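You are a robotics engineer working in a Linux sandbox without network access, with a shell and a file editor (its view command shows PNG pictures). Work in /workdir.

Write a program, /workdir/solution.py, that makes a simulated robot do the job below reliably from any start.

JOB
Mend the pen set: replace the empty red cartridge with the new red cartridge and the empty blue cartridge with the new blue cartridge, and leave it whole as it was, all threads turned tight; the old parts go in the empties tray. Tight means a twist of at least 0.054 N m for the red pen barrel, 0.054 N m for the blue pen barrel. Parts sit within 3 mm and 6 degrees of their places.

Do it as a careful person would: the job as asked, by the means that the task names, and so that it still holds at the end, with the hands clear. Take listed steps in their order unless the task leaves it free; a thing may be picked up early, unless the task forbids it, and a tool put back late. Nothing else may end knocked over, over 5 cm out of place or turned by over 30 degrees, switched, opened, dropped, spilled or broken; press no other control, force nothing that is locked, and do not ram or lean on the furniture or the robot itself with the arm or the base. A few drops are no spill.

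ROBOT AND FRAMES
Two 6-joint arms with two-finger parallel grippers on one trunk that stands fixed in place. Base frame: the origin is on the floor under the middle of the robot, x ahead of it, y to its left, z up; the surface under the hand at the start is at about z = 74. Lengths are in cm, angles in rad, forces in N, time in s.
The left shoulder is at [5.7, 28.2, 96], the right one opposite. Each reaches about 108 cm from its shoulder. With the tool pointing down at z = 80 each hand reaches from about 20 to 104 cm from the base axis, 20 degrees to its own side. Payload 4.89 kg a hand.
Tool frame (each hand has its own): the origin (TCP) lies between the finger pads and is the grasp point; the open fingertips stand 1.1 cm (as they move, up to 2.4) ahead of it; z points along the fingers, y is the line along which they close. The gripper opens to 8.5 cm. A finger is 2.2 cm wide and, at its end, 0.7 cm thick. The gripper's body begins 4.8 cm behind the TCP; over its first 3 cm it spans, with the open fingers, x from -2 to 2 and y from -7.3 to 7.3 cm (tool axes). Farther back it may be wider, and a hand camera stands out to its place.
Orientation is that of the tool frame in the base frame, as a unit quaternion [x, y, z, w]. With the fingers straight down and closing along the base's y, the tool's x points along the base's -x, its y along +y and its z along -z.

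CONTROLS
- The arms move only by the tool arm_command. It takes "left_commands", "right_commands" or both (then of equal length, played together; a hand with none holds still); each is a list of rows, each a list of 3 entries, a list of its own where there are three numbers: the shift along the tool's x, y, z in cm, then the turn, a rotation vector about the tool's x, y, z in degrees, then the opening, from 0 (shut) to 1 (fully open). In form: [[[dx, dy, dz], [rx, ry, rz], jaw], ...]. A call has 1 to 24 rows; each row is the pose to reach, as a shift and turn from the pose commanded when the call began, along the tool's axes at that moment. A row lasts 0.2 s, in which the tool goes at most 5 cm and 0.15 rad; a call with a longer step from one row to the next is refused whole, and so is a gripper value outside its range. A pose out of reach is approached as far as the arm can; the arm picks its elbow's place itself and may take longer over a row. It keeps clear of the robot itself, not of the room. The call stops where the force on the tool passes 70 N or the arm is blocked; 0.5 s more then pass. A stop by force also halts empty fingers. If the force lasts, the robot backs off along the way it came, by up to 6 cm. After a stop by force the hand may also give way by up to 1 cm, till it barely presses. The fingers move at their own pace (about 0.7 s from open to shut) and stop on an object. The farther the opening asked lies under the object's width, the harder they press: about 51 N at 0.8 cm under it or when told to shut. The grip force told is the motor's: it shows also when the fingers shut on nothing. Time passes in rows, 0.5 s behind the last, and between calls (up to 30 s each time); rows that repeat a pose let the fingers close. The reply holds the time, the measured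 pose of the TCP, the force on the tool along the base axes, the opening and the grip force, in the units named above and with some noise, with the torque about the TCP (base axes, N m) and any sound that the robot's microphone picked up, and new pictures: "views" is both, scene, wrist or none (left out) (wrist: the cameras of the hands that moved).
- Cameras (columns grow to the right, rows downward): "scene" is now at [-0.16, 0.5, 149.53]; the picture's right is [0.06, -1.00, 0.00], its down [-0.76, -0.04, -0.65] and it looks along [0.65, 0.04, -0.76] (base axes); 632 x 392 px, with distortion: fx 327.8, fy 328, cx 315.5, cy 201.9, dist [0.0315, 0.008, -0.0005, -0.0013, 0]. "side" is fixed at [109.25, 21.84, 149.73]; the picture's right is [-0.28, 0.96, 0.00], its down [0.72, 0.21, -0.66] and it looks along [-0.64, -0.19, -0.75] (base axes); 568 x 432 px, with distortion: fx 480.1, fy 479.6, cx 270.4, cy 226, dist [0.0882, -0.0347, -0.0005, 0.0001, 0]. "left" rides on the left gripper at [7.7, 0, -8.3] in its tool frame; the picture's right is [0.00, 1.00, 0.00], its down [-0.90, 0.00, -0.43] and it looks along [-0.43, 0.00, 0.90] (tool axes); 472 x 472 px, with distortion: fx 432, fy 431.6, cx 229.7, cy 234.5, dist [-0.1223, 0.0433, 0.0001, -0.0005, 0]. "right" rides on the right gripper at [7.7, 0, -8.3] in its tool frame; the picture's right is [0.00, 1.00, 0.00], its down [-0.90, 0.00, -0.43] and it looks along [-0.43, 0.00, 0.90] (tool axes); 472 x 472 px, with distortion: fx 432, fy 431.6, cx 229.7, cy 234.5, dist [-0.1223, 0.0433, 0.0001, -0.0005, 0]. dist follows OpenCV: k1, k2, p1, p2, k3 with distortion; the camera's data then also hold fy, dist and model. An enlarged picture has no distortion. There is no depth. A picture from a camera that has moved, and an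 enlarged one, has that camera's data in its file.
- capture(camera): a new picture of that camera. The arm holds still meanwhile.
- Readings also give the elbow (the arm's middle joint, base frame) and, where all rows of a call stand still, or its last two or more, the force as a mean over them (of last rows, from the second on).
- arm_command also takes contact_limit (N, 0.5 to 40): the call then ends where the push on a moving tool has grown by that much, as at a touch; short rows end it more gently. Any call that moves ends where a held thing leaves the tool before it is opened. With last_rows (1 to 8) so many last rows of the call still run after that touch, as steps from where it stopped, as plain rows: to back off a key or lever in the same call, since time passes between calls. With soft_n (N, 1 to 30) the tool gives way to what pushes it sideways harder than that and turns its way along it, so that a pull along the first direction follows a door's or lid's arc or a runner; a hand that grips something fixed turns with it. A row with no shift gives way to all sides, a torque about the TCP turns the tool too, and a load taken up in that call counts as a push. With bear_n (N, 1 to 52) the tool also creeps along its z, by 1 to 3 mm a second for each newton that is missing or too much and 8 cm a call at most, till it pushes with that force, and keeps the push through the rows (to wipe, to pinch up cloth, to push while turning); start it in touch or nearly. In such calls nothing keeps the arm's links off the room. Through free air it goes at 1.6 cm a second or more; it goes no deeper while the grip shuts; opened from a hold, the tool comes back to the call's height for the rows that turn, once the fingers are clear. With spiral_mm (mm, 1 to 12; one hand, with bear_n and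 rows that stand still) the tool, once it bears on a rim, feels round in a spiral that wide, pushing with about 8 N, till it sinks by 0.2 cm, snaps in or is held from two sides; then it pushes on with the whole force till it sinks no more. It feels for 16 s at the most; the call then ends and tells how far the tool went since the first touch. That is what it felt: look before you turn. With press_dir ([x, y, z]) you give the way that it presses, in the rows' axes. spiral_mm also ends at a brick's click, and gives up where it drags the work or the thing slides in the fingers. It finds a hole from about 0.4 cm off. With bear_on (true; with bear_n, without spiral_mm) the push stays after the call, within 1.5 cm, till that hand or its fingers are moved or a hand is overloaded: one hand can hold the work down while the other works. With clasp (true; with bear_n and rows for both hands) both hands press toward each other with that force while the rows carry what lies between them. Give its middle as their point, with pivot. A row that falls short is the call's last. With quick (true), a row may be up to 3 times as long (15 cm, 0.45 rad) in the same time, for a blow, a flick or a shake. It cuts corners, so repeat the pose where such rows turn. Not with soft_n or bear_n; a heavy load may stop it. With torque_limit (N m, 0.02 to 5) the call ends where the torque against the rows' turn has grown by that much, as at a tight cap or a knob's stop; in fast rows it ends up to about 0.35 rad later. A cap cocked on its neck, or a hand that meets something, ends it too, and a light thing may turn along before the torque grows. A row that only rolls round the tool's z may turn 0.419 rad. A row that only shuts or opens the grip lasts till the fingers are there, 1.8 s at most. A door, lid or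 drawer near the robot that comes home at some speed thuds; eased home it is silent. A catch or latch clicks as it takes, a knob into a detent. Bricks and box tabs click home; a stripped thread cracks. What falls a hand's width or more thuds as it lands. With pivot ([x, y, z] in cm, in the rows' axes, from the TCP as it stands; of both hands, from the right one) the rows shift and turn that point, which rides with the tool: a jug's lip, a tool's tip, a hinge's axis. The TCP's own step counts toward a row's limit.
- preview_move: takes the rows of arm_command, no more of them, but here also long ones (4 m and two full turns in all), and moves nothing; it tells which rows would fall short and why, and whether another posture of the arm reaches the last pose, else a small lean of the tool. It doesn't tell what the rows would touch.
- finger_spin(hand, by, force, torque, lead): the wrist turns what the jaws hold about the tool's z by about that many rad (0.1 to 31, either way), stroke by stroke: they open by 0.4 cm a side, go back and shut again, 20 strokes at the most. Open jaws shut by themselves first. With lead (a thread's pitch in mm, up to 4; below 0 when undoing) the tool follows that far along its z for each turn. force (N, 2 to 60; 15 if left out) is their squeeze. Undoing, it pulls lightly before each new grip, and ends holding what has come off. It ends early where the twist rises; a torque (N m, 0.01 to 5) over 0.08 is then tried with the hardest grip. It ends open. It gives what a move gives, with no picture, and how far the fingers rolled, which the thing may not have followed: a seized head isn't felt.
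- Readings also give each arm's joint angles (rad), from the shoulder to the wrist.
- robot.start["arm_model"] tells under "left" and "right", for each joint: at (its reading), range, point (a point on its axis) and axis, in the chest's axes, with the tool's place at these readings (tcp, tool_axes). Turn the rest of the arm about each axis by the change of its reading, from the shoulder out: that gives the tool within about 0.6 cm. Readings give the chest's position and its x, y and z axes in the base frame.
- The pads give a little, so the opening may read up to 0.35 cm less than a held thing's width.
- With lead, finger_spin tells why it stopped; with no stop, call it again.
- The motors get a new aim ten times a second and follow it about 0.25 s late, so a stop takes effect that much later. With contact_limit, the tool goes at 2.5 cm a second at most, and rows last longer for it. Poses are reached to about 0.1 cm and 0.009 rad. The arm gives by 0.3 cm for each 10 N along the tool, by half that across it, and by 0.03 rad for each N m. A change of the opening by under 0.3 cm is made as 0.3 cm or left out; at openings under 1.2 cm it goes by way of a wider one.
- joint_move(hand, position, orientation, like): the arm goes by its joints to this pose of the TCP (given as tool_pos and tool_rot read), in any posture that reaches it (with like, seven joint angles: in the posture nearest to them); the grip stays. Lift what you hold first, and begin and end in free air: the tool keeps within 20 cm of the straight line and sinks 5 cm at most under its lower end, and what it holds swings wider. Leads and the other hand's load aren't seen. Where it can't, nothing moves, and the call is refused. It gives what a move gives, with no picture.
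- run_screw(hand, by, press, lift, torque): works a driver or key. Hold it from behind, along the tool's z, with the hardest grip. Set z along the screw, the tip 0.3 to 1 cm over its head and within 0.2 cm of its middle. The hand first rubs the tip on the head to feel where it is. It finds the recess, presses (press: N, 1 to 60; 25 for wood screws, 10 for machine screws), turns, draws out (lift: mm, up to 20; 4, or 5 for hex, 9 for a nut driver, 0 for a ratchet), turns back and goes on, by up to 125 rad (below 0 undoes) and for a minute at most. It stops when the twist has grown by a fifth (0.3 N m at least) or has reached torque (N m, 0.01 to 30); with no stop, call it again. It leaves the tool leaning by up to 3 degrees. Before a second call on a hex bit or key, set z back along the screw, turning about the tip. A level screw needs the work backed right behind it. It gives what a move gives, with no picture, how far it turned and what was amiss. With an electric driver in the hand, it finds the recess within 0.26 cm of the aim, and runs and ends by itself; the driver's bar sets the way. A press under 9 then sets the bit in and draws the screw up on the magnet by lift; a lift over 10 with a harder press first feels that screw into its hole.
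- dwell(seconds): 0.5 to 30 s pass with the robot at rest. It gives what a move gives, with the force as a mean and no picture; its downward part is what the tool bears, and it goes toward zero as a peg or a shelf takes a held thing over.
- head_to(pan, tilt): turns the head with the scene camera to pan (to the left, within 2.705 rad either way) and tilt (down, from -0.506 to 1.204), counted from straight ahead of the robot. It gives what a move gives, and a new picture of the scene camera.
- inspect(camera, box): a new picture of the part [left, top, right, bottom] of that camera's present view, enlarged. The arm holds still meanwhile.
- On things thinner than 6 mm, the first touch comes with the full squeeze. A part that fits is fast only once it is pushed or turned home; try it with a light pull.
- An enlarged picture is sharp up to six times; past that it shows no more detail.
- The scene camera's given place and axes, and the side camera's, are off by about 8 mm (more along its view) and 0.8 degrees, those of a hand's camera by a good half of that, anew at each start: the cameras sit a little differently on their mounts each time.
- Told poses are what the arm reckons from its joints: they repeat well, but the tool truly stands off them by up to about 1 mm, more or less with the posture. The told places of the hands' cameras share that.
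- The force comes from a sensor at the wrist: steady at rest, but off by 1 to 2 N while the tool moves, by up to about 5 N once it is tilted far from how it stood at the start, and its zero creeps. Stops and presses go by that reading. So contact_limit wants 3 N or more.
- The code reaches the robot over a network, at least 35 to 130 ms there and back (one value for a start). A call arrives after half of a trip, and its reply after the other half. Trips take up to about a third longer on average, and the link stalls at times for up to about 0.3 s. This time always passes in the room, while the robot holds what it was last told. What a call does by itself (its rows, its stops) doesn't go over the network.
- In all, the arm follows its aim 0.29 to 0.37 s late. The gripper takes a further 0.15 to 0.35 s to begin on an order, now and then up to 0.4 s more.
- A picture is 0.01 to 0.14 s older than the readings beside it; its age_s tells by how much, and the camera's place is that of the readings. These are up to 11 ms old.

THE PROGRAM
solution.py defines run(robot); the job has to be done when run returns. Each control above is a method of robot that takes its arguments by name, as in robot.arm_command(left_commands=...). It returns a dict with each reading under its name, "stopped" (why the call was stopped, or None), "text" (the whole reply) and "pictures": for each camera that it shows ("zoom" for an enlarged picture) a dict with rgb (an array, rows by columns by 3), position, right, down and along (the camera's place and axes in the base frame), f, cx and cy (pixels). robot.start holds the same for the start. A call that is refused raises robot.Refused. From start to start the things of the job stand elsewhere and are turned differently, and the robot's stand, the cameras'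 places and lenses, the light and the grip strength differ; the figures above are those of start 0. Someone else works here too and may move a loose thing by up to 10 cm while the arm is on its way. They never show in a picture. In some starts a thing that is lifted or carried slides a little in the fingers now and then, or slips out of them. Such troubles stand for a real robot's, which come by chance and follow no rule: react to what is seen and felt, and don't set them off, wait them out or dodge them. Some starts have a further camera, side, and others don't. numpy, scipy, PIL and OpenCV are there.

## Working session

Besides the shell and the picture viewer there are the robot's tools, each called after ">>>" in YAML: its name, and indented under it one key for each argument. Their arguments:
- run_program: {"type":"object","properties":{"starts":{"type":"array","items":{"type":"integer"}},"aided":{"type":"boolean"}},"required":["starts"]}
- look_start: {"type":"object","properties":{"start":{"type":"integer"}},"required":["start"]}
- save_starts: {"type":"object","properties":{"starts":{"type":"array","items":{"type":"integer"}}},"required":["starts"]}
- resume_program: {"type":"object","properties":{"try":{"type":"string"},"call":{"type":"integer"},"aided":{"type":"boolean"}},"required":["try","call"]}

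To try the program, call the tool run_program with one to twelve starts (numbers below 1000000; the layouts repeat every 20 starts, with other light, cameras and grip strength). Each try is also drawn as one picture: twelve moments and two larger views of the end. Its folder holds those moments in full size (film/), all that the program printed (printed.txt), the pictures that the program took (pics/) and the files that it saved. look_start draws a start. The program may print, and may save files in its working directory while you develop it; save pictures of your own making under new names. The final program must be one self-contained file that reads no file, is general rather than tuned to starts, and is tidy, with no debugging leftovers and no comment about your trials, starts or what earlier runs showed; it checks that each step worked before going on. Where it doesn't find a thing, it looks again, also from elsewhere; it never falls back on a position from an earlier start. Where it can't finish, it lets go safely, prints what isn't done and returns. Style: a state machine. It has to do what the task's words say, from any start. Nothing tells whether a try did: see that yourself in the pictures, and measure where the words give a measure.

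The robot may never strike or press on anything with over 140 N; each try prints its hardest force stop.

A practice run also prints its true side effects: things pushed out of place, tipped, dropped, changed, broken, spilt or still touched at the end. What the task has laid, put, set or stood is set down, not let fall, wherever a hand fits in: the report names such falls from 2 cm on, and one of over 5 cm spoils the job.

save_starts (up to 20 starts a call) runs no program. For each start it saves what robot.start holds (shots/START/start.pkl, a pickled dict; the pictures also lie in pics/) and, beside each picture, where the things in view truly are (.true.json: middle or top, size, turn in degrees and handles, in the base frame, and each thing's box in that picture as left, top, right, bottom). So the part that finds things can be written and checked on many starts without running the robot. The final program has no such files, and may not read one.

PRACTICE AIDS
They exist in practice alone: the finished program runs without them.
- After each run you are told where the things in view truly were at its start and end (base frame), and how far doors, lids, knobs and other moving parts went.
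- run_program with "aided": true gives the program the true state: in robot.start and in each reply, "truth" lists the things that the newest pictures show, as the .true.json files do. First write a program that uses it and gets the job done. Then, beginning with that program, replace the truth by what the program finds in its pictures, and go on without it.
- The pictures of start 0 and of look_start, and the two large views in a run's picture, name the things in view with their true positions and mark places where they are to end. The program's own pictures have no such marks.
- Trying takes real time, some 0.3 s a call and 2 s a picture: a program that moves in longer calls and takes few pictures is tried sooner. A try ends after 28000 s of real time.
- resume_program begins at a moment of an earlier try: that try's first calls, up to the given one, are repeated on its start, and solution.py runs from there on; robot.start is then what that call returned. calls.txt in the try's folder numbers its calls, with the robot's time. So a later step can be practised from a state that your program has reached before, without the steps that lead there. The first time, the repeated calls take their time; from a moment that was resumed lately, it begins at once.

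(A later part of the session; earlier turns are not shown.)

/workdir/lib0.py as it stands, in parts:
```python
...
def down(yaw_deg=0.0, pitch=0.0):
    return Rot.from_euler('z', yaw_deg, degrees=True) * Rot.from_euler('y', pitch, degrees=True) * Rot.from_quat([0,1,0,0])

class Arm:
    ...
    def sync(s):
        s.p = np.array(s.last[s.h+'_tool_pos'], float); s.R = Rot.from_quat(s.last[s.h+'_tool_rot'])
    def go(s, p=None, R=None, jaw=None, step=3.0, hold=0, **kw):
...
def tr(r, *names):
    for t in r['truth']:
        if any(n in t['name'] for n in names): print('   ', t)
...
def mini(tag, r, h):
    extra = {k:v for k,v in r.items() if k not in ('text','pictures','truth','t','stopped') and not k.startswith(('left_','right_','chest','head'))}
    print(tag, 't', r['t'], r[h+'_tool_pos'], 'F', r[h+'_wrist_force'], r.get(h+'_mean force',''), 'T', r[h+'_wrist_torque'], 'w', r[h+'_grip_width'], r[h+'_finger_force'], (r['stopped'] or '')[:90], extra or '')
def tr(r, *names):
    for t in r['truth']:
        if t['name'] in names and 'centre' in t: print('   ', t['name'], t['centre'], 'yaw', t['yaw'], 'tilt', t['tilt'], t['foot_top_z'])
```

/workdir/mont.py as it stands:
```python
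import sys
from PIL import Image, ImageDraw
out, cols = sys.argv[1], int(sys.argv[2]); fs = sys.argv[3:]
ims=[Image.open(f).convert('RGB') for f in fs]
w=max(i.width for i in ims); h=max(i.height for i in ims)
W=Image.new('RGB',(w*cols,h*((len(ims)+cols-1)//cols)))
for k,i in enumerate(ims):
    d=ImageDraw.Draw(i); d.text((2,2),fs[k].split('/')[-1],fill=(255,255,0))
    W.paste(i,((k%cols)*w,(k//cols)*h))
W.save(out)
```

>>> resume_program:
  try: "009_start0"
  call: 56
  aided: true

```text
start 0: the program ran to its end; ended at 263 s after 41 calls; force stops 0; side effects: tp ink red is still touched; picture: runs/010_start0/film.png
truly, at the start (base frame, cm): pen stand middle [60.7, 5.0, 77.3], turned -93.0 degrees; red nib section middle [60.9, 9.2, 79.3], turned -93.0 degrees; red cartridge middle [61.3, -17.0, 77.1], turned -91.0 degrees; red pen barrel middle [60.9, 9.2, 84.2], turned -93.0 degrees; blue nib section middle [60.5, 0.8, 79.3], turned -93.0 degrees; blue cartridge middle [65.8, -9.1, 77.1], turned -91.0 degrees; blue pen barrel middle [60.5, 0.8, 84.2], turned -93.0 degrees; empties tray top [59.6, 27.5, 75.2], turned -91.0 degrees; black cartridge middle [61.4, -13.0, 77.1], turned -91.0 degrees; green cartridge middle [61.4, -9.0, 77.1], turned -91.0 degrees; cartridge holder middle [63.6, -13.0, 75.6], turned -91.0 degrees; empties tray middle [59.6, 27.5, 76.0], turned -91.0 degrees; teal work mat middle [62.8, 7.5, 74.4], turned -91.0 degrees; barrel rest middle [69.6, 27.4, 76.2], turned -91.0 degrees; tester pen leaflet middle [89.7, 8.3, 87.3], turned -89.0 degrees
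truly, at the end (base frame, cm): pen stand middle [60.8, 5.0, 77.3], turned -93.0 degrees; red nib section middle [61.0, 9.2, 79.3], turned -93.0 degrees; red cartridge middle [61.0, 9.2, 82.3], turned -92.0 degrees; red pen barrel middle [69.7, 30.4, 79.2], turned -107.0 degrees; blue nib section middle [60.5, 0.8, 79.3], turned -93.0 degrees; blue cartridge middle [65.9, -9.1, 77.1], turned -91.0 degrees; blue pen barrel middle [60.5, 0.8, 84.2], turned -93.0 degrees; empty red cartridge middle [59.7, 25.3, 77.1], turned -93.0 degrees; empties tray top [59.6, 27.5, 75.2], turned -91.0 degrees; teal work mat middle [62.9, 7.5, 74.4], turned -91.0 degrees; green cartridge middle [61.5, -9.0, 77.1], turned -91.0 degrees; empties tray middle [59.6, 27.5, 76.0], turned -91.0 degrees; barrel rest middle [69.6, 27.4, 76.2], turned -91.0 degrees; black cartridge middle [61.4, -13.0, 77.1], turned -91.0 degrees; cartridge holder middle [63.6, -13.0, 75.6], turned -91.0 degrees; tester pen leaflet middle [89.7, 8.3, 87.3], turned -89.0 degrees
t the tool's z of": [2.443, -3.491]}
push t 246.8 [60.92, 9.23, 85.25] F [-0.3, -1.5, 7.9] [0.22, -1.48, 7.56] T [-0.02, -0.01, 0.01] w 0.73 50.1  {"right joints allow a turn about the tool's z of": [2.443, -3.491]}
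push t 248.2 [60.92, 9.22, 85.05] F [1.6, -0.9, 6.5] [1.47, -1.12, 6.89] T [-0.05, -0.08, 0.01] w 0.73 50.7  {"right joints allow a turn about the tool's z of": [2.443, -3.491]}
push t 249.5 [60.91, 9.23, 85.03] F [1.6, -1.1, 7.5] [1.57, -1.16, 7.48] T [-0.06, -0.07, 0.01] w 0.73 50.3  {"right joints allow a turn about the tool's z of": [2.443, -3.491]}
push t 250.9 [60.92, 9.22, 84.98] F [-0.4, -2.0, 9.9] [-0.22, -1.73, 9.49] T [-0.03, 0.06, 0.01] w 0.73 50.5  {"right joints allow a turn about the tool's z of": [2.443, -3.491]}
push t 252.2 [60.91, 9.22, 84.97] F [0.9, -1.8, 10.3] [0.63, -1.68, 10.24] T [-0.05, -0.03, 0.01] w 0.73 50.4  {"right joints allow a turn about the tool's z of": [2.443, -3.491]}
push t 253.6 [60.9, 9.22, 84.94] F [0.8, -2.0, 11.5] [0.71, -1.89, 11.57] T [-0.06, -0.01, 0.01] w 0.73 50.7  {"right joints allow a turn about the tool's z of": [2.443, -3.491]}
push t 254.9 [60.9, 9.22, 84.92] F [0.2, -2.5, 13.6] [0.35, -2.23, 13.36] T [-0.05, -0.03, 0.01] w 0.73 49.9  {"right joints allow a turn about the tool's z of": [2.443, -3.491]}
push t 256.3 [60.9, 9.22, 84.92] F [0.0, -2.4, 14.2] [0.21, -2.33, 14.13] T [-0.08, -0.01, 0.01] w 0.73 50.4  {"right joints allow a turn about the tool's z of": [2.443, -3.491]}
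push t 257.7 [60.9, 9.22, 84.88] F [-0.1, -2.5, 15.8] [-0.11, -2.59, 15.61] T [-0.1, 0.0, 0.02] w 0.73 51.3  {"right joints allow a turn about the tool's z of": [2.443, -3.491]}
push t 259.0 [60.91, 9.21, 84.83] F [-0.5, -2.9, 17.6] [-0.57, -2.94, 17.5] T [-0.1, 0.04, 0.01] w 0.73 50.5  {"right joints allow a turn about the tool's z of": [2.443, -3.491]}
push t 260.4 [60.92, 9.21, 84.79] F [-0.8, -3.3, 19.3] [-0.98, -3.24, 19.23] T [-0.11, 0.07, 0.01] w 0.73 50.1  {"right joints allow a turn about the tool's z of": [2.443, -3.491]}
push t 261.7 [60.92, 9.2, 84.78] F [-1.0, -1.3, 20.3] [-0.98, -1.7, 19.99] T [-0.06, 0.04, 0.01] w 0.73 50.5  {"right joints allow a turn about the tool's z of": [2.443, -3.491]}
push t 263.1 [60.91, 9.23, 84.71] F [-1.3, -3.0, 20.7] [-1.34, -3.19, 20.77] T [-0.16, 0.06, 0.01] w 0.73 50.7  {"right joints allow a turn about the tool's z of": [2.443, -3.491]}
    red nib section [61.0, 9.2, 79.3] yaw -93.0 tilt 0 [77.2, 81.3]
    red cartridge [61.0, 9.2, 82.3] yaw -92.0 tilt 1 [80.4, 84.2]
```

```bash
cd /workdir; cat runs/010*/printed.txt; P=runs/010_start0/pics; python3 mont.py v/a.png 4 $(ls $P/*.png | grep -v 000_ | tail -8)
```

```text
L t 203.1 [61.16, 16.47, 83.15] F [0.3, -1.2, -0.5]  T [0.09, 0.06, -0.02] w 0.0 40.4  {"left joints allow a turn about the tool's z of": [2.793, -3.142]}
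tray t 212.8 [59.71, 25.31, 79.49] F [-0.1, 0.4, 1.9]  T [-0.05, -0.02, 0.01] w 0.73 50.7 stopped in row 8 (right hand): the force on the tool changed by as much as was asked; the  {"right joints allow a turn about the tool's z of": [3.84, -2.269], 'stopped in row 8 (right hand)': "the force on the tool changed by as much as was asked; the commanded pose now lies on the row's line, as far along as the tool got"}
open t 214.4 [59.71, 25.31, 79.49] F [-0.1, 0.3, 0.3] [-0.18, 0.36, 0.63] T [-0.05, 0.0, 0.01] w 2.08 0.1  {"right joints allow a turn about the tool's z of": [3.84, -2.269]}
    empty red cartridge [59.7, 25.3, 77.1] yaw -93.0 tilt 0 [75.2, 79.0]
    red cartridge [61.4, -17.0, 77.1] yaw -91.0 tilt 0 [75.2, 79.0]
grip t 223.8 [61.33, -17.01, 79.53] F [-0.1, 0.2, -0.1] [-0.23, 0.33, 0.02] T [-0.05, -0.02, 0.01] w 0.73 50.8  {"right joints allow a turn about the tool's z of": [2.793, -3.142]}
lift t 225.4 [61.36, -17.02, 80.01] F [0.0, 0.1, 0.0] [-0.1, 0.02, -0.06] T [-0.03, 0.01, -0.01] w 0.73 49.8  {"right joints allow a turn about the tool's z of": [2.793, -3.142]}
lift t 226.8 [61.32, -17.03, 83.0] F [-0.4, -0.2, 0.0]  T [0.0, -0.06, -0.01] w 0.73 50.6  {"right joints allow a turn about the tool's z of": [2.793, -3.142]}
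    red cartridge [61.4, -17.0, 80.6] yaw -91.0 tilt 0 [78.7, 82.5]
    cartridge holder [63.6, -13.0, 75.6] yaw -91.0 tilt 0 [74.8, 76.5]
    red nib section [61.0, 9.2, 79.3] yaw -93.0 tilt 0 [77.2, 81.3]
    red cartridge [61.0, 9.2, 84.1] yaw -91.0 tilt 0 [82.2, 86.0]
push t 233.7 [60.92, 9.23, 85.77] F [0.3, -0.2, 0.4] [0.16, -0.15, 0.25] T [0.01, 0.05, 0.01] w 0.73 50.9  {"right joints allow a turn about the tool's z of": [2.443, -3.491]}
push t 235.0 [60.93, 9.22, 85.67] F [0.1, 0.0, 0.3] [0.21, -0.11, 0.29] T [-0.01, 0.02, 0.01] w 0.73 50.6  {"right joints allow a turn about the tool's z of": [2.443, -3.491]}
push t 236.4 [60.94, 9.21, 85.61] F [0.1, 0.2, 0.4] [0.15, -0.05, 0.41] T [-0.04, 0.02, 0.01] w 0.73 50.7  {"right joints allow a turn about the tool's z of": [2.443, -3.491]}
push t 238.7 [60.93, 9.21, 85.5] F [2.6, 0.2, 0.1] [1.15, -0.29, 0.7] T [-0.01, -0.14, 0.01] w 0.73 49.9  {"right joints allow a turn about the tool's z of": [2.443, -3.491]}
push t 240.1 [60.92, 9.21, 85.49] F [2.9, -0.1, 1.8] [2.79, -0.07, 1.84] T [0.0, -0.11, 0.01] w 0.73 50.5  {"right joints allow a turn about the tool's z of": [2.443, -3.491]}
push t 241.4 [60.92, 9.22, 85.44] F [3.0, -0.2, 2.6] [2.97, -0.17, 2.62] T [-0.01, -0.1, 0.01] w 0.73 49.8  {"right joints allow a turn about the tool's z of": [2.443, -3.491]}
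push t 242.8 [60.92, 9.22, 85.42] F [2.7, -0.2, 3.5] [2.81, -0.29, 3.36] T [-0.02, -0.11, 0.01] w 0.73 50.5  {"right joints allow a turn about the tool's z of": [2.443, -3.491]}
push t 244.1 [60.93, 9.22, 85.36] F [2.2, -0.6, 4.8] [2.45, -0.6, 4.87] T [-0.01, -0.12, 0.01] w 0.73 50.5  {"right joints allow a turn about the tool's z of": [2.443, -3.491]}
push t 245.5 [60.9, 9.22, 85.29] F [2.2, -1.0, 6.5] [2.09, -0.95, 6.51] T [-0.01, -0.05, 0.01] w 0.73 50.9  {"right joints allow a turn about the tool's z of": [2.443, -3.491]}
push t 246.8 [60.92, 9.23, 85.25] F [-0.3, -1.5, 7.9] [0.22, -1.48, 7.56] T [-0.02, -0.01, 0.01] w 0.73 50.1  {"right joints allow a turn about the tool's z of": [2.443, -3.491]}
push t 248.2 [60.92, 9.22, 85.05] F [1.6, -0.9, 6.5] [1.47, -1.12, 6.89] T [-0.05, -0.08, 0.01] w 0.73 50.7  {"right joints allow a turn about the tool's z of": [2.443, -3.491]}
push t 249.5 [60.91, 9.23, 85.03] F [1.6, -1.1, 7.5] [1.57, -1.16, 7.48] T [-0.06, -0.07, 0.01] w 0.73 50.3  {"right joints allow a turn about the tool's z of": [2.443, -3.491]}
push t 250.9 [60.92, 9.22, 84.98] F [-0.4, -2.0, 9.9] [-0.22, -1.73, 9.49] T [-0.03, 0.06, 0.01] w 0.73 50.5  {"right joints allow a turn about the tool's z of": [2.443, -3.491]}
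push t 252.2 [60.91, 9.22, 84.97] F [0.9, -1.8, 10.3] [0.63, -1.68, 10.24] T [-0.05, -0.03, 0.01] w 0.73 50.4  {"right joints allow a turn about the tool's z of": [2.443, -3.491]}
push t 253.6 [60.9, 9.22, 84.94] F [0.8, -2.0, 11.5] [0.71, -1.89, 11.57] T [-0.06, -0.01, 0.01] w 0.73 50.7  {"right joints allow a turn about the tool's z of": [2.443, -3.491]}
push t 254.9 [60.9, 9.22, 84.92] F [0.2, -2.5, 13.6] [0.35, -2.23, 13.36] T [-0.05, -0.03, 0.01] w 0.73 49.9  {"right joints allow a turn about the tool's z of": [2.443, -3.491]}
push t 256.3 [60.9, 9.22, 84.92] F [0.0, -2.4, 14.2] [0.21, -2.33, 14.13] T [-0.08, -0.01, 0.01] w 0.73 50.4  {"right joints allow a turn about the tool's z of": [2.443, -3.491]}
push t 257.7 [60.9, 9.22, 84.88] F [-0.1, -2.5, 15.8] [-0.11, -2.59, 15.61] T [-0.1, 0.0, 0.02] w 0.73 51.3  {"right joints allow a turn about the tool's z of": [2.443, -3.491]}
push t 259.0 [60.91, 9.21, 84.83] F [-0.5, -2.9, 17.6] [-0.57, -2.94, 17.5] T [-0.1, 0.04, 0.01] w 0.73 50.5  {"right joints allow a turn about the tool's z of": [2.443, -3.491]}
push t 260.4 [60.92, 9.21, 84.79] F [-0.8, -3.3, 19.3] [-0.98, -3.24, 19.23] T [-0.11, 0.07, 0.01] w 0.73 50.1  {"right joints allow a turn about the tool's z of": [2.443, -3.491]}
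push t 261.7 [60.92, 9.2, 84.78] F [-1.0, -1.3, 20.3] [-0.98, -1.7, 19.99] T [-0.06, 0.04, 0.01] w 0.73 50.5  {"right joints allow a turn about the tool's z of": [2.443, -3.491]}
push t 263.1 [60.91, 9.23, 84.71] F [-1.3, -3.0, 20.7] [-1.34, -3.19, 20.77] T [-0.16, 0.06, 0.01] w 0.73 50.7  {"right joints allow a turn about the tool's z of": [2.443, -3.491]}
    red nib section [61.0, 9.2, 79.3] yaw -93.0 tilt 0 [77.2, 81.3]
    red cartridge [61.0, 9.2, 82.3] yaw -92.0 tilt 1 [80.4, 84.2]
```

View /workdir/v/a.png

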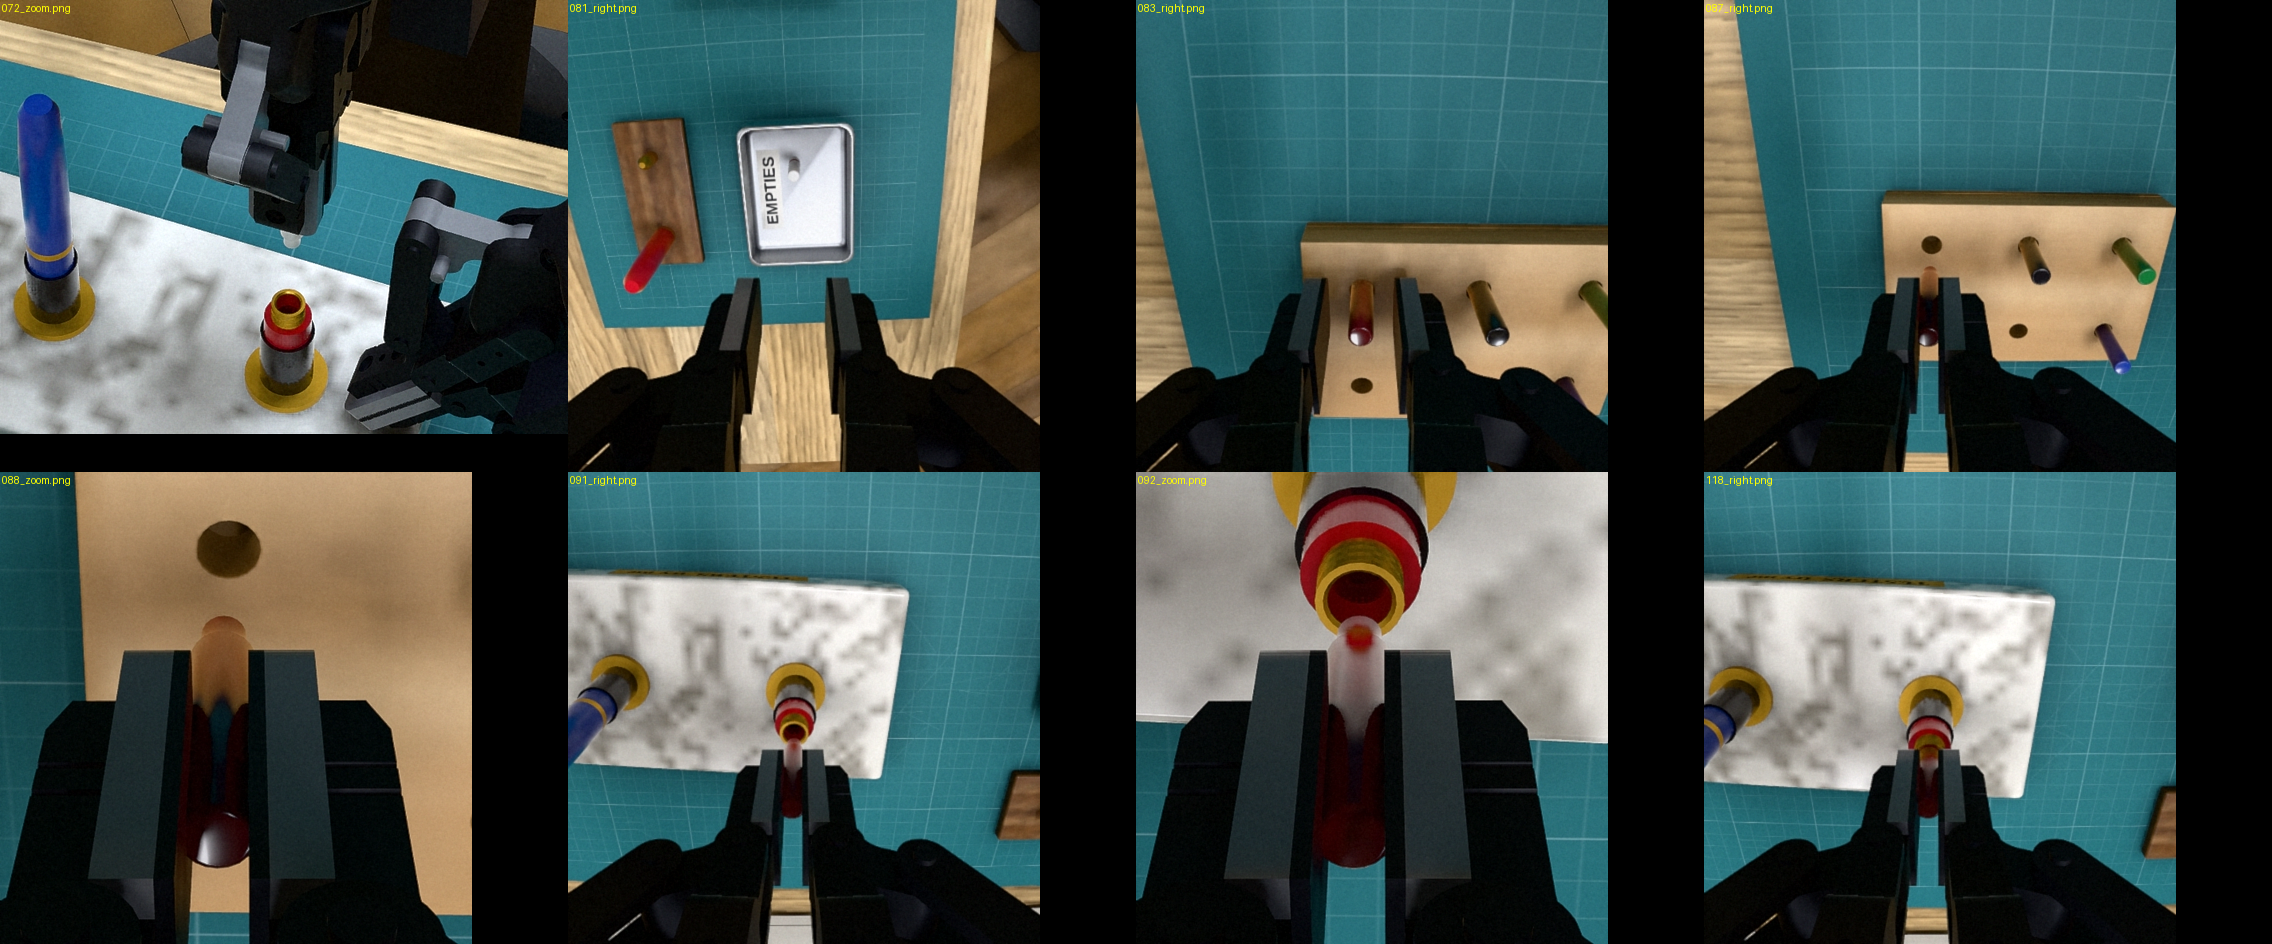

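```bash
cd /workdir; tail -2 runs/010_start0/calls.txt; sed -i "s/not k.startswith(('left_','right_','chest','head'))/not k.startswith(('left','right','chest','head','stopped'))/" lib0.py
cat lib0.py > solution.py; cat >> solution.py <<'E'
def run(robot):
    L = Arm(robot,'left'); R = Arm(robot,'right'); R.R=down(0); R.jaw=0; L.jaw=0
    for i in range(12):
        r = R.go(R.p-[0,0,0.1], hold=2); mini('push', r, 'right')
        if r['right_wrist_force'][2]>35: break
    r = robot.capture(camera='right'); tr(r,'red cartridge','red nib section')
    R.sync()
    r = R.go(R.p+[0,0,1.0], hold=2, step=.3); mini('back', r, 'right')
    r = R.go(jaw=0.25, hold=1); mini('open', r, 'right')
    r = R.go([61,9.2,90], views='wrist'); tr(r,'red cartridge','red nib section')
    r = robot.inspect(camera='right', box=[170,150,290,300])
    r = R.go([61,9.2,96]); r=R.go([50,-30,100], step=4)
    r = L.go([69.7,30.4,95], jaw=0.35, step=4); r = L.go([69.7,30.4,80.1], step=2); mini('peg', r, 'left')
    r = L.go(jaw=0, hold=2); mini('grip', r, 'left')
    r = L.go(L.p+[0,0,3], step=0.7); r = L.go([69.7,30.4,96]); r = L.go([61,9.2,96]); 
    r = L.go([61,9.2,89.5], hold=1,views='wrist'); mini('over', r, 'left'); tr(r,'red pen barrel')
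    r = L.go([61,9.2,84.5], step=0.3, contact_limit=4, views='wrist'); mini('down', r, 'left'); tr(r,'red pen barrel')
E
```

```text
96 263.1 s arm_command
97 263.1 s capture
```

>>> resume_program:
  try: "010_start0"
  call: 96
  aided: true

```text
start 0: the program ran to its end; ended at 306 s after 27 calls; force stops 0; side effects: tp barrel red is still touched; picture: runs/011_start0/film.png
truly, at the start (base frame, cm): pen stand middle [60.7, 5.0, 77.3], turned -93.0 degrees; red nib section middle [60.9, 9.2, 79.3], turned -93.0 degrees; red cartridge middle [61.3, -17.0, 77.1], turned -91.0 degrees; red pen barrel middle [60.9, 9.2, 84.2], turned -93.0 degrees; blue nib section middle [60.5, 0.8, 79.3], turned -93.0 degrees; blue cartridge middle [65.8, -9.1, 77.1], turned -91.0 degrees; blue pen barrel middle [60.5, 0.8, 84.2], turned -93.0 degrees; empties tray top [59.6, 27.5, 75.2], turned -91.0 degrees; black cartridge middle [61.4, -13.0, 77.1], turned -91.0 degrees; green cartridge middle [61.4, -9.0, 77.1], turned -91.0 degrees; cartridge holder middle [63.6, -13.0, 75.6], turned -91.0 degrees; empties tray middle [59.6, 27.5, 76.0], turned -91.0 degrees; teal work mat middle [62.8, 7.5, 74.4], turned -91.0 degrees; barrel rest middle [69.6, 27.4, 76.2], turned -91.0 degrees; tester pen leaflet middle [89.7, 8.3, 87.3], turned -89.0 degrees
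truly, at the end (base frame, cm): pen stand middle [60.8, 5.0, 77.3], turned -93.0 degrees; red nib section middle [61.0, 9.2, 79.3], turned -93.0 degrees; red cartridge middle [61.0, 9.2, 82.0], turned -91.0 degrees; red pen barrel middle [61.0, 9.2, 84.5], turned -107.0 degrees; blue nib section middle [60.6, 0.8, 79.3], turned -93.0 degrees; blue cartridge middle [65.9, -9.1, 77.1], turned -91.0 degrees; blue pen barrel middle [60.6, 0.8, 84.2], turned -93.0 degrees; empty red cartridge middle [59.8, 25.3, 77.1], turned -93.0 degrees; empties tray top [59.6, 27.5, 75.2], turned -91.0 degrees; teal work mat middle [62.9, 7.5, 74.4], turned -91.0 degrees; green cartridge middle [61.5, -9.0, 77.1], turned -91.0 degrees; empties tray middle [59.6, 27.5, 76.0], turned -91.0 degrees; barrel rest middle [69.6, 27.4, 76.2], turned -91.0 degrees; black cartridge middle [61.4, -13.0, 77.1], turned -91.0 degrees; cartridge holder middle [63.6, -13.0, 75.6], turned -91.0 degrees; tester pen leaflet middle [89.7, 8.3, 87.3], turned -89.0 degrees
push t 263.4 [60.99, 9.22, 84.6] F [-1.2, -0.8, 18.8] [-1.3, -0.81, 18.75] T [0.01, 0.02, 0.01] w 0.73 50.9  {'heard': 'snap'}
push t 264.8 [61.01, 9.24, 84.58] F [-3.8, -3.2, 20.7] [-3.59, -3.0, 20.67] T [-0.11, 0.12, 0.01] w 0.73 50.4  
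push t 266.1 [61.0, 9.22, 84.49] F [-1.6, -0.9, 21.5] [-2.07, -1.57, 21.14] T [-0.03, 0.05, 0.01] w 0.73 50.8  
push t 267.5 [61.0, 9.22, 84.49] F [-1.3, -0.9, 21.4] [-1.44, -0.82, 21.3] T [-0.02, 0.07, 0.0] w 0.73 50.2  
push t 268.8 [61.0, 9.23, 84.49] F [-2.5, -3.6, 24.9] [-2.36, -3.36, 24.61] T [-0.08, 0.1, 0.0] w 0.73 50.4  
push t 270.2 [61.0, 9.22, 84.48] F [-2.5, -1.7, 26.6] [-2.37, -1.82, 26.59] T [-0.05, 0.08, 0.0] w 0.73 51.0  
push t 271.5 [61.01, 9.22, 84.48] F [-2.6, -1.9, 28.8] [-2.67, -1.7, 28.43] T [-0.04, 0.13, 0.0] w 0.73 51.3  
push t 272.9 [61.01, 9.23, 84.48] F [-2.9, -2.1, 30.6] [-2.98, -2.02, 30.34] T [-0.06, 0.13, 0.0] w 0.73 50.7  
push t 274.2 [61.02, 9.23, 84.45] F [-3.0, -2.3, 32.0] [-3.16, -2.17, 31.92] T [-0.05, 0.09, 0.01] w 0.73 50.4  
push t 275.6 [61.02, 9.22, 84.42] F [-3.0, -1.9, 31.8] [-3.21, -2.17, 32.12] T [-0.11, 0.09, 0.01] w 0.73 50.2  
push t 276.9 [61.05, 9.2, 84.32] F [-2.8, -1.8, 32.3] [-2.98, -1.76, 32.39] T [-0.11, 0.06, 0.0] w 0.73 50.3  
push t 278.3 [61.08, 9.24, 84.2] F [-2.9, -1.8, 32.5] [-3.09, -1.9, 32.61] T [-0.11, 0.1, 0.01] w 0.73 50.8  
    red nib section [61.1, 9.2, 79.3] yaw -93.0 tilt 0 [77.2, 81.3]
    red cartridge [61.1, 9.2, 81.9] yaw -91.0 tilt 0 [80.0, 83.8]
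back t 280.3 [61.09, 9.24, 84.2] F [0.9, 1.3, 12.9] [0.84, 1.29, 13.15] T [0.03, -0.06, 0.01] w 0.73 50.3  
open t 282.7 [61.09, 9.24, 84.21] F [0.0, 0.0, 0.6] [-0.02, 0.09, 0.81] T [-0.01, 0.01, 0.0] w 2.08 0.0  
    red nib section [61.1, 9.2, 79.3] yaw -93.0 tilt 0 [77.2, 81.3]
    red cartridge [61.1, 9.2, 82.0] yaw -92.0 tilt 0 [80.1, 83.9]
peg t 292.7 [69.75, 30.39, 80.09] F [0.4, 0.2, 0.1]  T [-0.03, 0.05, 0.03] w 3.0 0.1  
grip t 294.7 [69.74, 30.39, 80.08] F [0.3, 0.1, 0.2] [0.19, 0.17, 0.19] T [-0.01, 0.04, 0.04] w 1.49 51.0  
over t 302.1 [61.08, 9.19, 89.53] F [0.3, 0.0, 0.2]  T [0.01, 0.03, 0.02] w 1.49 51.1  
    red pen barrel [61.0, 9.1, 88.6] yaw -107.0 tilt 1 [85.0, 92.3]
down t 305.9 [61.07, 9.27, 85.39] F [0.3, 0.8, 0.8]  T [-0.07, -0.08, 0.05] w 1.49 50.3 stopped in row 16 (left hand): the force on the tool changed by as much as was asked; the  
    red pen barrel [61.0, 9.2, 84.5] yaw -107.0 tilt 0 [80.9, 88.2]
```

```bash
cd /workdir; tail -1 runs/011_start0/calls.txt
cat lib0.py > solution.py; cat >> solution.py <<'E'
def roll(robot, h, deg, jaw, step=24, dz=0, hold=0, **kw):
    n=int(np.ceil(abs(deg)/step)); rows=[[[0,0,dz*(i+1)/n],[0,0,deg*(i+1)/n],jaw] for i in range(n)]
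    return robot.arm_command(**{h+'_commands':rows+[rows[-1]]*hold}, **kw)
def jaw(robot,h,j,hold=1):
    return robot.arm_command(**{h+'_commands':[[[0,0,0],[0,0,0],j]]*hold})
def run(robot):
    h='left'; key="left joints allow a turn about the tool's z of"
    def log(tag,r):
        mini(tag,r,h); print('      q7',r['left_joint angles'][6], r.get(key))
    r=robot.arm_command(left_commands=[[[0,0,0.1],[0,0,0],0]]*2); log('press',r)
    try:
        r=roll(robot,h,160,0,dz=0.045, step=23, torque_limit=0.06); log('turn',r)
    except robot.Refused as e:
        print('refused',e); r=roll(robot,h,160,0, step=23, torque_limit=0.06); log('turn',r)
    r=robot.capture(camera='left'); tr(r,'red pen barrel')
    for k in range(4):
        r=jaw(robot,h,0.28); log('open',r)
        r=roll(robot,h,-320,0.28,step=23); log('back',r)
        r=robot.arm_command(left_commands=[[[0,0,0.09],[0,0,0],0.28]]); r=jaw(robot,h,0); log('shut',r)
        if k<2:
            r=roll(robot,h,320,0,step=23,torque_limit=0.06); log('turn',r)
        else:
            for i in range(16):
                r=roll(robot,h,20,0,step=10,hold=2); log('turn',r)
                if i%4==3: r=robot.capture(camera='left'); tr(r,'red pen barrel','pen stand','red nib section')
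        r=robot.capture(camera='left'); tr(r,'red pen barrel')
E
```

```text
123 305.9 s arm_command
```

>>> resume_program:
  try: "011_start0"
  call: 123
  aided: true

```text
start 0: the program ran to its end; ended at 402 s after 65 calls; force stops 0; side effects: tp barrel red is still touched; picture: runs/012_start0/film.png
truly, at the start (base frame, cm): pen stand middle [60.7, 5.0, 77.3], turned -93.0 degrees; red nib section middle [60.9, 9.2, 79.3], turned -93.0 degrees; red cartridge middle [61.3, -17.0, 77.1], turned -91.0 degrees; red pen barrel middle [60.9, 9.2, 84.2], turned -93.0 degrees; blue nib section middle [60.5, 0.8, 79.3], turned -93.0 degrees; blue cartridge middle [65.8, -9.1, 77.1], turned -91.0 degrees; blue pen barrel middle [60.5, 0.8, 84.2], turned -93.0 degrees; empties tray top [59.6, 27.5, 75.2], turned -91.0 degrees; black cartridge middle [61.4, -13.0, 77.1], turned -91.0 degrees; green cartridge middle [61.4, -9.0, 77.1], turned -91.0 degrees; cartridge holder middle [63.6, -13.0, 75.6], turned -91.0 degrees; empties tray middle [59.6, 27.5, 76.0], turned -91.0 degrees; teal work mat middle [62.8, 7.5, 74.4], turned -91.0 degrees; barrel rest middle [69.6, 27.4, 76.2], turned -91.0 degrees; tester pen leaflet middle [89.7, 8.3, 87.3], turned -89.0 degrees
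truly, at the end (base frame, cm): pen stand middle [60.8, 5.1, 77.3], turned -93.0 degrees; red nib section middle [61.0, 9.3, 79.3], turned -93.0 degrees; red cartridge middle [61.1, 9.3, 82.0], turned -92.0 degrees; red pen barrel middle [61.1, 9.2, 84.2], turned -107.0 degrees; blue nib section middle [60.6, 0.9, 79.3], turned -93.0 degrees; blue cartridge middle [65.9, -9.1, 77.1], turned -91.0 degrees; blue pen barrel middle [60.6, 0.9, 84.2], turned -93.0 degrees; empty red cartridge middle [59.8, 25.3, 77.1], turned -93.0 degrees; empties tray top [59.6, 27.5, 75.2], turned -91.0 degrees; teal work mat middle [62.9, 7.5, 74.4], turned -91.0 degrees; green cartridge middle [61.5, -9.0, 77.1], turned -91.0 degrees; empties tray middle [59.6, 27.5, 76.0], turned -91.0 degrees; barrel rest middle [69.6, 27.4, 76.2], turned -91.0 degrees; black cartridge middle [61.4, -13.0, 77.1], turned -91.0 degrees; cartridge holder middle [63.6, -13.0, 75.6], turned -91.0 degrees; tester pen leaflet middle [89.7, 8.3, 87.3], turned -89.0 degrees
tilt 0 [74.8, 79.8]
    red nib section [61.0, 9.3, 79.3] yaw -93.0 tilt 0 [77.2, 81.3]
    red pen barrel [61.0, 9.3, 84.2] yaw -107.0 tilt 0 [80.6, 87.9]
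turn t 382.3 [61.09, 9.33, 84.85] F [-0.1, 0.0, -0.1] [-0.17, 0.05, -0.19] T [0.03, -0.01, 0.28] w 1.57 50.8  
      q7 1.323 [4.363, -1.745]
turn t 383.9 [61.08, 9.33, 84.85] F [-0.1, 0.4, -0.1] [-0.17, 0.2, -0.03] T [-0.14, -0.06, 0.29] w 1.51 50.8  
      q7 0.976 [4.014, -2.094]
turn t 385.4 [61.07, 9.33, 84.84] F [0.1, -0.6, 0.4] [0.08, -0.24, 0.31] T [-0.07, 0.0, 0.23] w 1.57 50.3  
      q7 0.623 [3.665, -2.443]
turn t 387.9 [61.07, 9.34, 84.84] F [0.8, 0.7, -0.1] [0.58, 0.7, -0.1] T [-0.06, 0.07, 0.28] w 1.51 50.7  
      q7 0.279 [3.316, -2.793]
    pen stand [60.8, 5.1, 77.3] yaw -93.0 tilt 0 [74.8, 79.8]
    red nib section [61.0, 9.3, 79.3] yaw -93.0 tilt 0 [77.2, 81.3]
    red pen barrel [61.0, 9.2, 84.2] yaw -107.0 tilt 0 [80.6, 87.9]
turn t 389.6 [61.07, 9.36, 84.87] F [0.6, 0.0, -0.5] [0.39, 0.01, -0.97] T [0.02, 0.01, 0.16] w 1.57 50.6  
      q7 -0.079 [2.967, -3.142]
turn t 391.1 [61.08, 9.36, 84.88] F [0.7, 0.2, 0.1] [0.74, 0.2, 0.02] T [-0.08, 0.09, 0.4] w 1.51 50.7  
      q7 -0.421 [2.618, -3.491]
turn t 392.7 [61.08, 9.37, 84.89] F [0.8, 0.5, -0.3] [0.63, 0.33, -0.33] T [-0.06, 0.1, 0.14] w 1.51 50.8  
      q7 -0.777 [2.269, -3.84]
turn t 394.2 [61.09, 9.38, 84.91] F [0.2, 0.1, 0.1] [0.11, 0.14, -0.15] T [0.0, 0.02, 0.35] w 1.57 50.9  
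      q7 -1.117 [1.92, -4.189]
    pen stand [60.8, 5.1, 77.3] yaw -93.0 tilt 0 [74.8, 79.8]
    red nib section [61.0, 9.3, 79.3] yaw -94.0 tilt 0 [77.2, 81.3]
    red pen barrel [61.0, 9.3, 84.2] yaw -107.0 tilt 0 [80.6, 87.9]
turn t 395.8 [61.08, 9.29, 84.92] F [-0.7, -0.7, -0.6] [-0.39, -0.05, -0.29] T [0.02, -0.09, 0.13] w 1.51 50.4  
      q7 -1.475 [1.571, -4.538]
turn t 397.4 [61.09, 9.31, 84.94] F [0.2, -0.1, 0.2] [0.13, -0.07, 0.03] T [0.01, -0.1, 0.3] w 1.57 51.4  
      q7 -1.82 [1.222, -4.887]
turn t 398.9 [61.09, 9.3, 84.95] F [-0.8, -0.4, -0.7] [-0.52, -0.27, -0.6] T [-0.11, -0.09, 0.27] w 1.51 50.9  
      q7 -2.173 [0.873, -5.236]
turn t 401.4 [61.11, 9.32, 84.95] F [0.5, -0.6, -0.5] [0.37, -0.5, -0.39] T [-0.01, 0.02, 0.17] w 1.57 50.6  
      q7 -2.52 [0.524, -5.585]
    pen stand [60.8, 5.1, 77.3] yaw -93.0 tilt 0 [74.8, 79.8]
    red nib section [61.0, 9.3, 79.3] yaw -93.0 tilt 0 [77.2, 81.3]
    red pen barrel [61.1, 9.2, 84.2] yaw -107.0 tilt 0 [80.6, 87.9]
    red pen barrel [61.1, 9.2, 84.2] yaw -107.0 tilt 0 [80.6, 87.9]
```

```bash
cd /workdir; cat runs/012*/printed.txt | paste -sd'\n' | sed -z 's/\n      q7/ q7/g' | cut -c1-220
```

```text
press t 307.1 [61.07, 9.25, 85.4] F [-0.5, 0.6, 2.9]  T [-0.06, -0.05, 0.05] w 1.49 50.7   q7 0.332 [3.316, -2.618]
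turn t 309.2 [61.07, 9.26, 85.36] F [0.2, 0.8, 3.1]  T [-0.11, -0.02, 0.02] w 1.49 50.9   q7 -2.459 [0.524, -5.411]
    red pen barrel [61.0, 9.2, 84.5] yaw 93.0 tilt 0 [80.9, 88.1]
open t 310.6 [61.09, 9.27, 85.24] F [0.0, -0.6, 0.1] [0.05, -0.09, 0.95] T [0.08, 0.0, 0.03] w 2.4 0.1   q7 -2.461 [0.524, -5.411]
back t 314.2 [61.06, 9.28, 85.25] F [0.2, 0.0, -0.4]  T [0.0, 0.03, 0.03] w 2.4 0.0   q7 3.061 [6.109, 0.0]
shut t 316.7 [61.04, 9.28, 85.16] F [0.4, 0.2, -0.3] [0.04, 0.03, -0.17] T [0.02, 0.02, 0.04] w 1.51 50.9   q7 3.061 [6.109, 0.0]
turn t 321.0 [61.05, 9.3, 85.06] F [0.9, -2.8, -0.4]  T [-0.07, 0.03, 0.03] w 1.51 50.6   q7 -2.527 [0.524, -5.585]
    red pen barrel [61.0, 9.2, 84.4] yaw 132.0 tilt 0 [80.8, 88.0]
open t 322.4 [61.08, 9.31, 85.18] F [0.5, -0.4, -0.1] [0.42, -1.01, -1.22] T [0.04, 0.06, 0.01] w 2.4 0.0   q7 -2.527 [0.524, -5.585]
back t 326.0 [61.06, 9.32, 85.18] F [0.4, -0.2, -0.8]  T [0.03, 0.05, 0.03] w 2.4 0.0   q7 3.061 [6.109, 0.0]
shut t 328.5 [61.05, 9.3, 85.09] F [-0.4, -1.4, 0.0] [-0.16, -0.82, -0.02] T [0.04, -0.04, 0.04] w 1.51 50.8   q7 3.061 [6.109, 0.0]
turn t 332.4 [61.03, 9.29, 84.98] F [0.9, -3.7, -0.2]  T [-0.15, 0.01, 0.04] w 1.51 50.3   q7 -2.527 [0.524, -5.585]
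    red pen barrel [61.0, 9.2, 84.3] yaw 169.0 tilt 0 [80.7, 88.0]
open t 334.0 [61.06, 9.3, 85.08] F [0.1, -0.2, -0.2] [0.37, -1.13, -1.4] T [0.03, 0.0, 0.01] w 2.4 0.0   q7 -2.525 [0.524, -5.585]
back t 337.6 [61.04, 9.3, 85.08] F [0.7, -0.7, -0.2]  T [0.1, 0.09, 0.03] w 2.4 0.1   q7 3.061 [6.109, 0.0]
shut t 339.9 [61.03, 9.31, 84.98] F [0.2, 0.4, -0.1] [0.27, 0.31, 0.17] T [-0.05, 0.02, 0.04] w 1.57 50.1   q7 3.061 [6.109, 0.0]
turn t 341.4 [61.03, 9.31, 84.98] F [-0.7, 0.1, 0.2] [-0.32, 0.13, -0.16] T [0.02, -0.13, 0.03] w 1.57 51.2   q7 2.714 [5.76, -0.349]
turn t 343.0 [61.04, 9.32, 84.97] F [1.0, -0.2, -0.5] [0.74, 0.05, -0.48] T [0.04, 0.1, 0.04] w 1.57 50.4   q7 2.367 [5.411, -0.698]
turn t 344.6 [61.06, 9.32, 84.97] F [1.0, -0.2, -0.2] [0.83, 0.01, -0.31] T [0.02, 0.07, 0.05] w 1.57 51.1   q7 2.016 [5.061, -1.047]
turn t 346.1 [61.07, 9.32, 84.96] F [0.0, -0.2, -0.6] [0.06, -0.16, -0.46] T [-0.01, -0.06, 0.03] w 1.57 51.1   q7 1.669 [4.712, -1.396]
    pen stand [60.8, 5.0, 77.3] yaw -93.0 tilt 0 [74.8, 79.8]
    red nib section [61.0, 9.2, 79.3] yaw -93.0 tilt 0 [77.2, 81.3]
    red pen barrel [61.0, 9.2, 84.3] yaw 89.0 tilt 0 [80.7, 87.9]
turn t 347.7 [61.12, 9.33, 84.94] F [0.8, 0.0, -0.2] [0.4, 0.0, -0.16] T [0.01, -0.14, 0.02] w 1.57 51.0   q7 1.316 [4.363, -1.745]
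turn t 349.3 [61.13, 9.32, 84.93] F [-0.1, 0.2, -0.3] [0.12, 0.29, -0.11] T [-0.11, -0.21, 0.01] w 1.57 50.6   q7 0.965 [4.014, -2.094]
turn t 350.8 [61.13, 9.31, 84.93] F [0.4, 0.0, 0.6] [0.62, 0.17, 0.36] T [-0.09, -0.2, 0.02] w 1.57 51.1   q7 0.62 [3.665, -2.443]
turn t 352.4 [61.13, 9.29, 84.92] F [0.0, 0.1, 0.1] [0.78, 0.08, 0.01] T [-0.07, -0.19, 0.02] w 1.57 51.2   q7 0.264 [3.316, -2.793]
    pen stand [60.8, 5.0, 77.3] yaw -93.0 tilt 0 [74.8, 79.8]
    red nib section [61.0, 9.2, 79.3] yaw -93.0 tilt 0 [77.2, 81.3]
    red pen barrel [61.0, 9.2, 84.3] yaw 9.0 tilt 0 [80.6, 87.9]
turn t 354.9 [61.12, 9.29, 84.92] F [-0.1, -2.8, -0.3] [0.52, -1.37, -0.17] T [-0.1, -0.07, 0.04] w 1.57 51.0   q7 -0.082 [2.967, -3.142]
turn t 356.5 [61.09, 9.29, 84.93] F [0.6, -3.6, -2.6] [0.79, -3.65, -2.76] T [-0.23, -0.1, 0.02] w 1.57 50.1   q7 -0.429 [2.618, -3.491]
turn t 358.0 [61.08, 9.28, 84.93] F [0.6, -4.0, -2.8] [0.81, -3.67, -2.9] T [-0.19, -0.06, 0.03] w 1.57 50.7   q7 -0.777 [2.269, -3.84]
turn t 359.6 [61.06, 9.27, 84.93] F [0.4, -3.7, -2.8] [0.52, -3.43, -2.58] T [-0.24, -0.08, 0.04] w 1.57 50.9   q7 -1.131 [1.92, -4.189]
    pen stand [60.8, 5.1, 77.3] yaw -93.0 tilt 0 [74.8, 79.8]
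    red nib section [61.0, 9.2, 79.3] yaw -93.0 tilt 0 [77.2, 81.3]
    red pen barrel [61.0, 9.2, 84.3] yaw -72.0 tilt 0 [80.6, 87.9]
turn t 361.2 [61.05, 9.27, 84.93] F [0.7, -3.4, -3.2] [0.76, -3.42, -3.09] T [-0.26, -0.17, 0.1] w 1.57 50.5   q7 -1.477 [1.571, -4.538]
turn t 362.8 [61.05, 9.34, 84.93] F [-0.3, -0.6, -3.3] [0.56, -2.01, -2.86] T [-0.06, -0.12, 0.23] w 1.57 50.9   q7 -1.82 [1.222, -4.887]
turn t 364.3 [61.06, 9.34, 84.97] F [-0.1, -0.8, -3.2] [0.25, -0.54, -2.99] T [-0.02, -0.06, 0.27] w 1.51 50.5   q7 -2.168 [0.873, -5.236]
turn t 365.9 [61.1, 9.34, 84.97] F [0.5, -0.5, -0.5] [0.15, -0.26, -0.51] T [0.02, 0.06, 0.25] w 1.57 51.0   q7 -2.517 [0.524, -5.585]
    pen stand [60.8, 5.1, 77.3] yaw -93.0 tilt 0 [74.8, 79.8]
    red nib section [61.0, 9.3, 79.3] yaw -93.0 tilt 0 [77.2, 81.3]
    red pen barrel [61.0, 9.3, 84.2] yaw -107.0 tilt 0 [80.6, 87.9]
    red pen barrel [61.0, 9.3, 84.2] yaw -107.0 tilt 0 [80.6, 87.9]
open t 368.3 [61.12, 9.32, 84.97] F [0.0, -0.1, -0.2] [0.0, -0.33, -1.11] T [0.02, -0.02, 0.04] w 2.43 0.2   q7 -2.525 [0.524, -5.585]
back t 371.8 [61.11, 9.33, 84.97] F [0.5, -0.5, -0.4]  T [0.08, 0.07, 0.03] w 2.43 0.0   q7 3.058 [6.109, 0.0]
shut t 374.3 [61.11, 9.33, 84.87] F [-0.4, -0.9, -0.4] [-0.08, -0.69, -0.23] T [0.02, 0.01, -0.01] w 1.57 50.5   q7 3.058 [6.109, 0.0]
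turn t 375.9 [61.13, 9.3, 84.87] F [1.5, -1.6, -0.3] [1.09, -1.08, -0.11] T [0.0, 0.09, 0.36] w 1.51 50.9   q7 2.721 [5.76, -0.349]
turn t 377.6 [61.1, 9.32, 84.86] F [-0.2, -0.4, 0.7] [-0.21, -0.4, 0.14] T [0.07, -0.01, 0.14] w 1.51 50.7   q7 2.367 [5.411, -0.698]
turn t 379.1 [61.09, 9.32, 84.86] F [0.4, -0.4, -0.5] [0.09, -0.29, 0.07] T [0.03, -0.05, 0.3] w 1.57 50.3   q7 2.021 [5.061, -1.047]
turn t 380.7 [61.09, 9.34, 84.85] F [0.5, 0.8, -0.5] [0.47, 0.36, -0.36] T [-0.03, 0.03, 0.17] w 1.51 50.9   q7 1.672 [4.712, -1.396]
    pen stand [60.8, 5.1, 77.3] yaw -93.0 tilt 0 [74.8, 79.8]
    red nib section [61.0, 9.3, 79.3] yaw -93.0 tilt 0 [77.2, 81.3]
    red pen barrel [61.0, 9.3, 84.2] yaw -107.0 tilt 0 [80.6, 87.9]
turn t 382.3 [61.09, 9.33, 84.85] F [-0.1, 0.0, -0.1] [-0.17, 0.05, -0.19] T [0.03, -0.01, 0.28] w 1.57 50.8   q7 1.323 [4.363, -1.745]
turn t 383.9 [61.08, 9.33, 84.85] F [-0.1, 0.4, -0.1] [-0.17, 0.2, -0.03] T [-0.14, -0.06, 0.29] w 1.51 50.8   q7 0.976 [4.014, -2.094]
turn t 385.4 [61.07, 9.33, 84.84] F [0.1, -0.6, 0.4] [0.08, -0.24, 0.31] T [-0.07, 0.0, 0.23] w 1.57 50.3   q7 0.623 [3.665, -2.443]
turn t 387.9 [61.07, 9.34, 84.84] F [0.8, 0.7, -0.1] [0.58, 0.7, -0.1] T [-0.06, 0.07, 0.28] w 1.51 50.7   q7 0.279 [3.316, -2.793]
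    pen stand [60.8, 5.1, 77.3] yaw -93.0 tilt 0 [74.8, 79.8]
    red nib section [61.0, 9.3, 79.3] yaw -93.0 tilt 0 [77.2, 81.3]
    red pen barrel [61.0, 9.2, 84.2] yaw -107.0 tilt 0 [80.6, 87.9]
turn t 389.6 [61.07, 9.36, 84.87] F [0.6, 0.0, -0.5] [0.39, 0.01, -0.97] T [0.02, 0.01, 0.16] w 1.57 50.6   q7 -0.079 [2.967, -3.142]
turn t 391.1 [61.08, 9.36, 84.88] F [0.7, 0.2, 0.1] [0.74, 0.2, 0.02] T [-0.08, 0.09, 0.4] w 1.51 50.7   q7 -0.421 [2.618, -3.491]
turn t 392.7 [61.08, 9.37, 84.89] F [0.8, 0.5, -0.3] [0.63, 0.33, -0.33] T [-0.06, 0.1, 0.14] w 1.51 50.8   q7 -0.777 [2.269, -3.84]
turn t 394.2 [61.09, 9.38, 84.91] F [0.2, 0.1, 0.1] [0.11, 0.14, -0.15] T [0.0, 0.02, 0.35] w 1.57 50.9   q7 -1.117 [1.92, -4.189]
    pen stand [60.8, 5.1, 77.3] yaw -93.0 tilt 0 [74.8, 79.8]
    red nib section [61.0, 9.3, 79.3] yaw -94.0 tilt 0 [77.2, 81.3]
    red pen barrel [61.0, 9.3, 84.2] yaw -107.0 tilt 0 [80.6, 87.9]
turn t 395.8 [61.08, 9.29, 84.92] F [-0.7, -0.7, -0.6] [-0.39, -0.05, -0.29] T [0.02, -0.09, 0.13] w 1.51 50.4   q7 -1.475 [1.571, -4.538]
turn t 397.4 [61.09, 9.31, 84.94] F [0.2, -0.1, 0.2] [0.13, -0.07, 0.03] T [0.01, -0.1, 0.3] w 1.57 51.4   q7 -1.82 [1.222, -4.887]
turn t 398.9 [61.09, 9.3, 84.95] F [-0.8, -0.4, -0.7] [-0.52, -0.27, -0.6] T [-0.11, -0.09, 0.27] w 1.51 50.9   q7 -2.173 [0.873, -5.236]
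turn t 401.4 [61.11, 9.32, 84.95] F [0.5, -0.6, -0.5] [0.37, -0.5, -0.39] T [-0.01, 0.02, 0.17] w 1.57 50.6   q7 -2.52 [0.524, -5.585]
    pen stand [60.8, 5.1, 77.3] yaw -93.0 tilt 0 [74.8, 79.8]
    red nib section [61.0, 9.3, 79.3] yaw -93.0 tilt 0 [77.2, 81.3]
    red pen barrel [61.1, 9.2, 84.2] yaw -107.0 tilt 0 [80.6, 87.9]
    red pen barrel [61.1, 9.2, 84.2] yaw -107.0 tilt 0 [80.6, 87.9]
```

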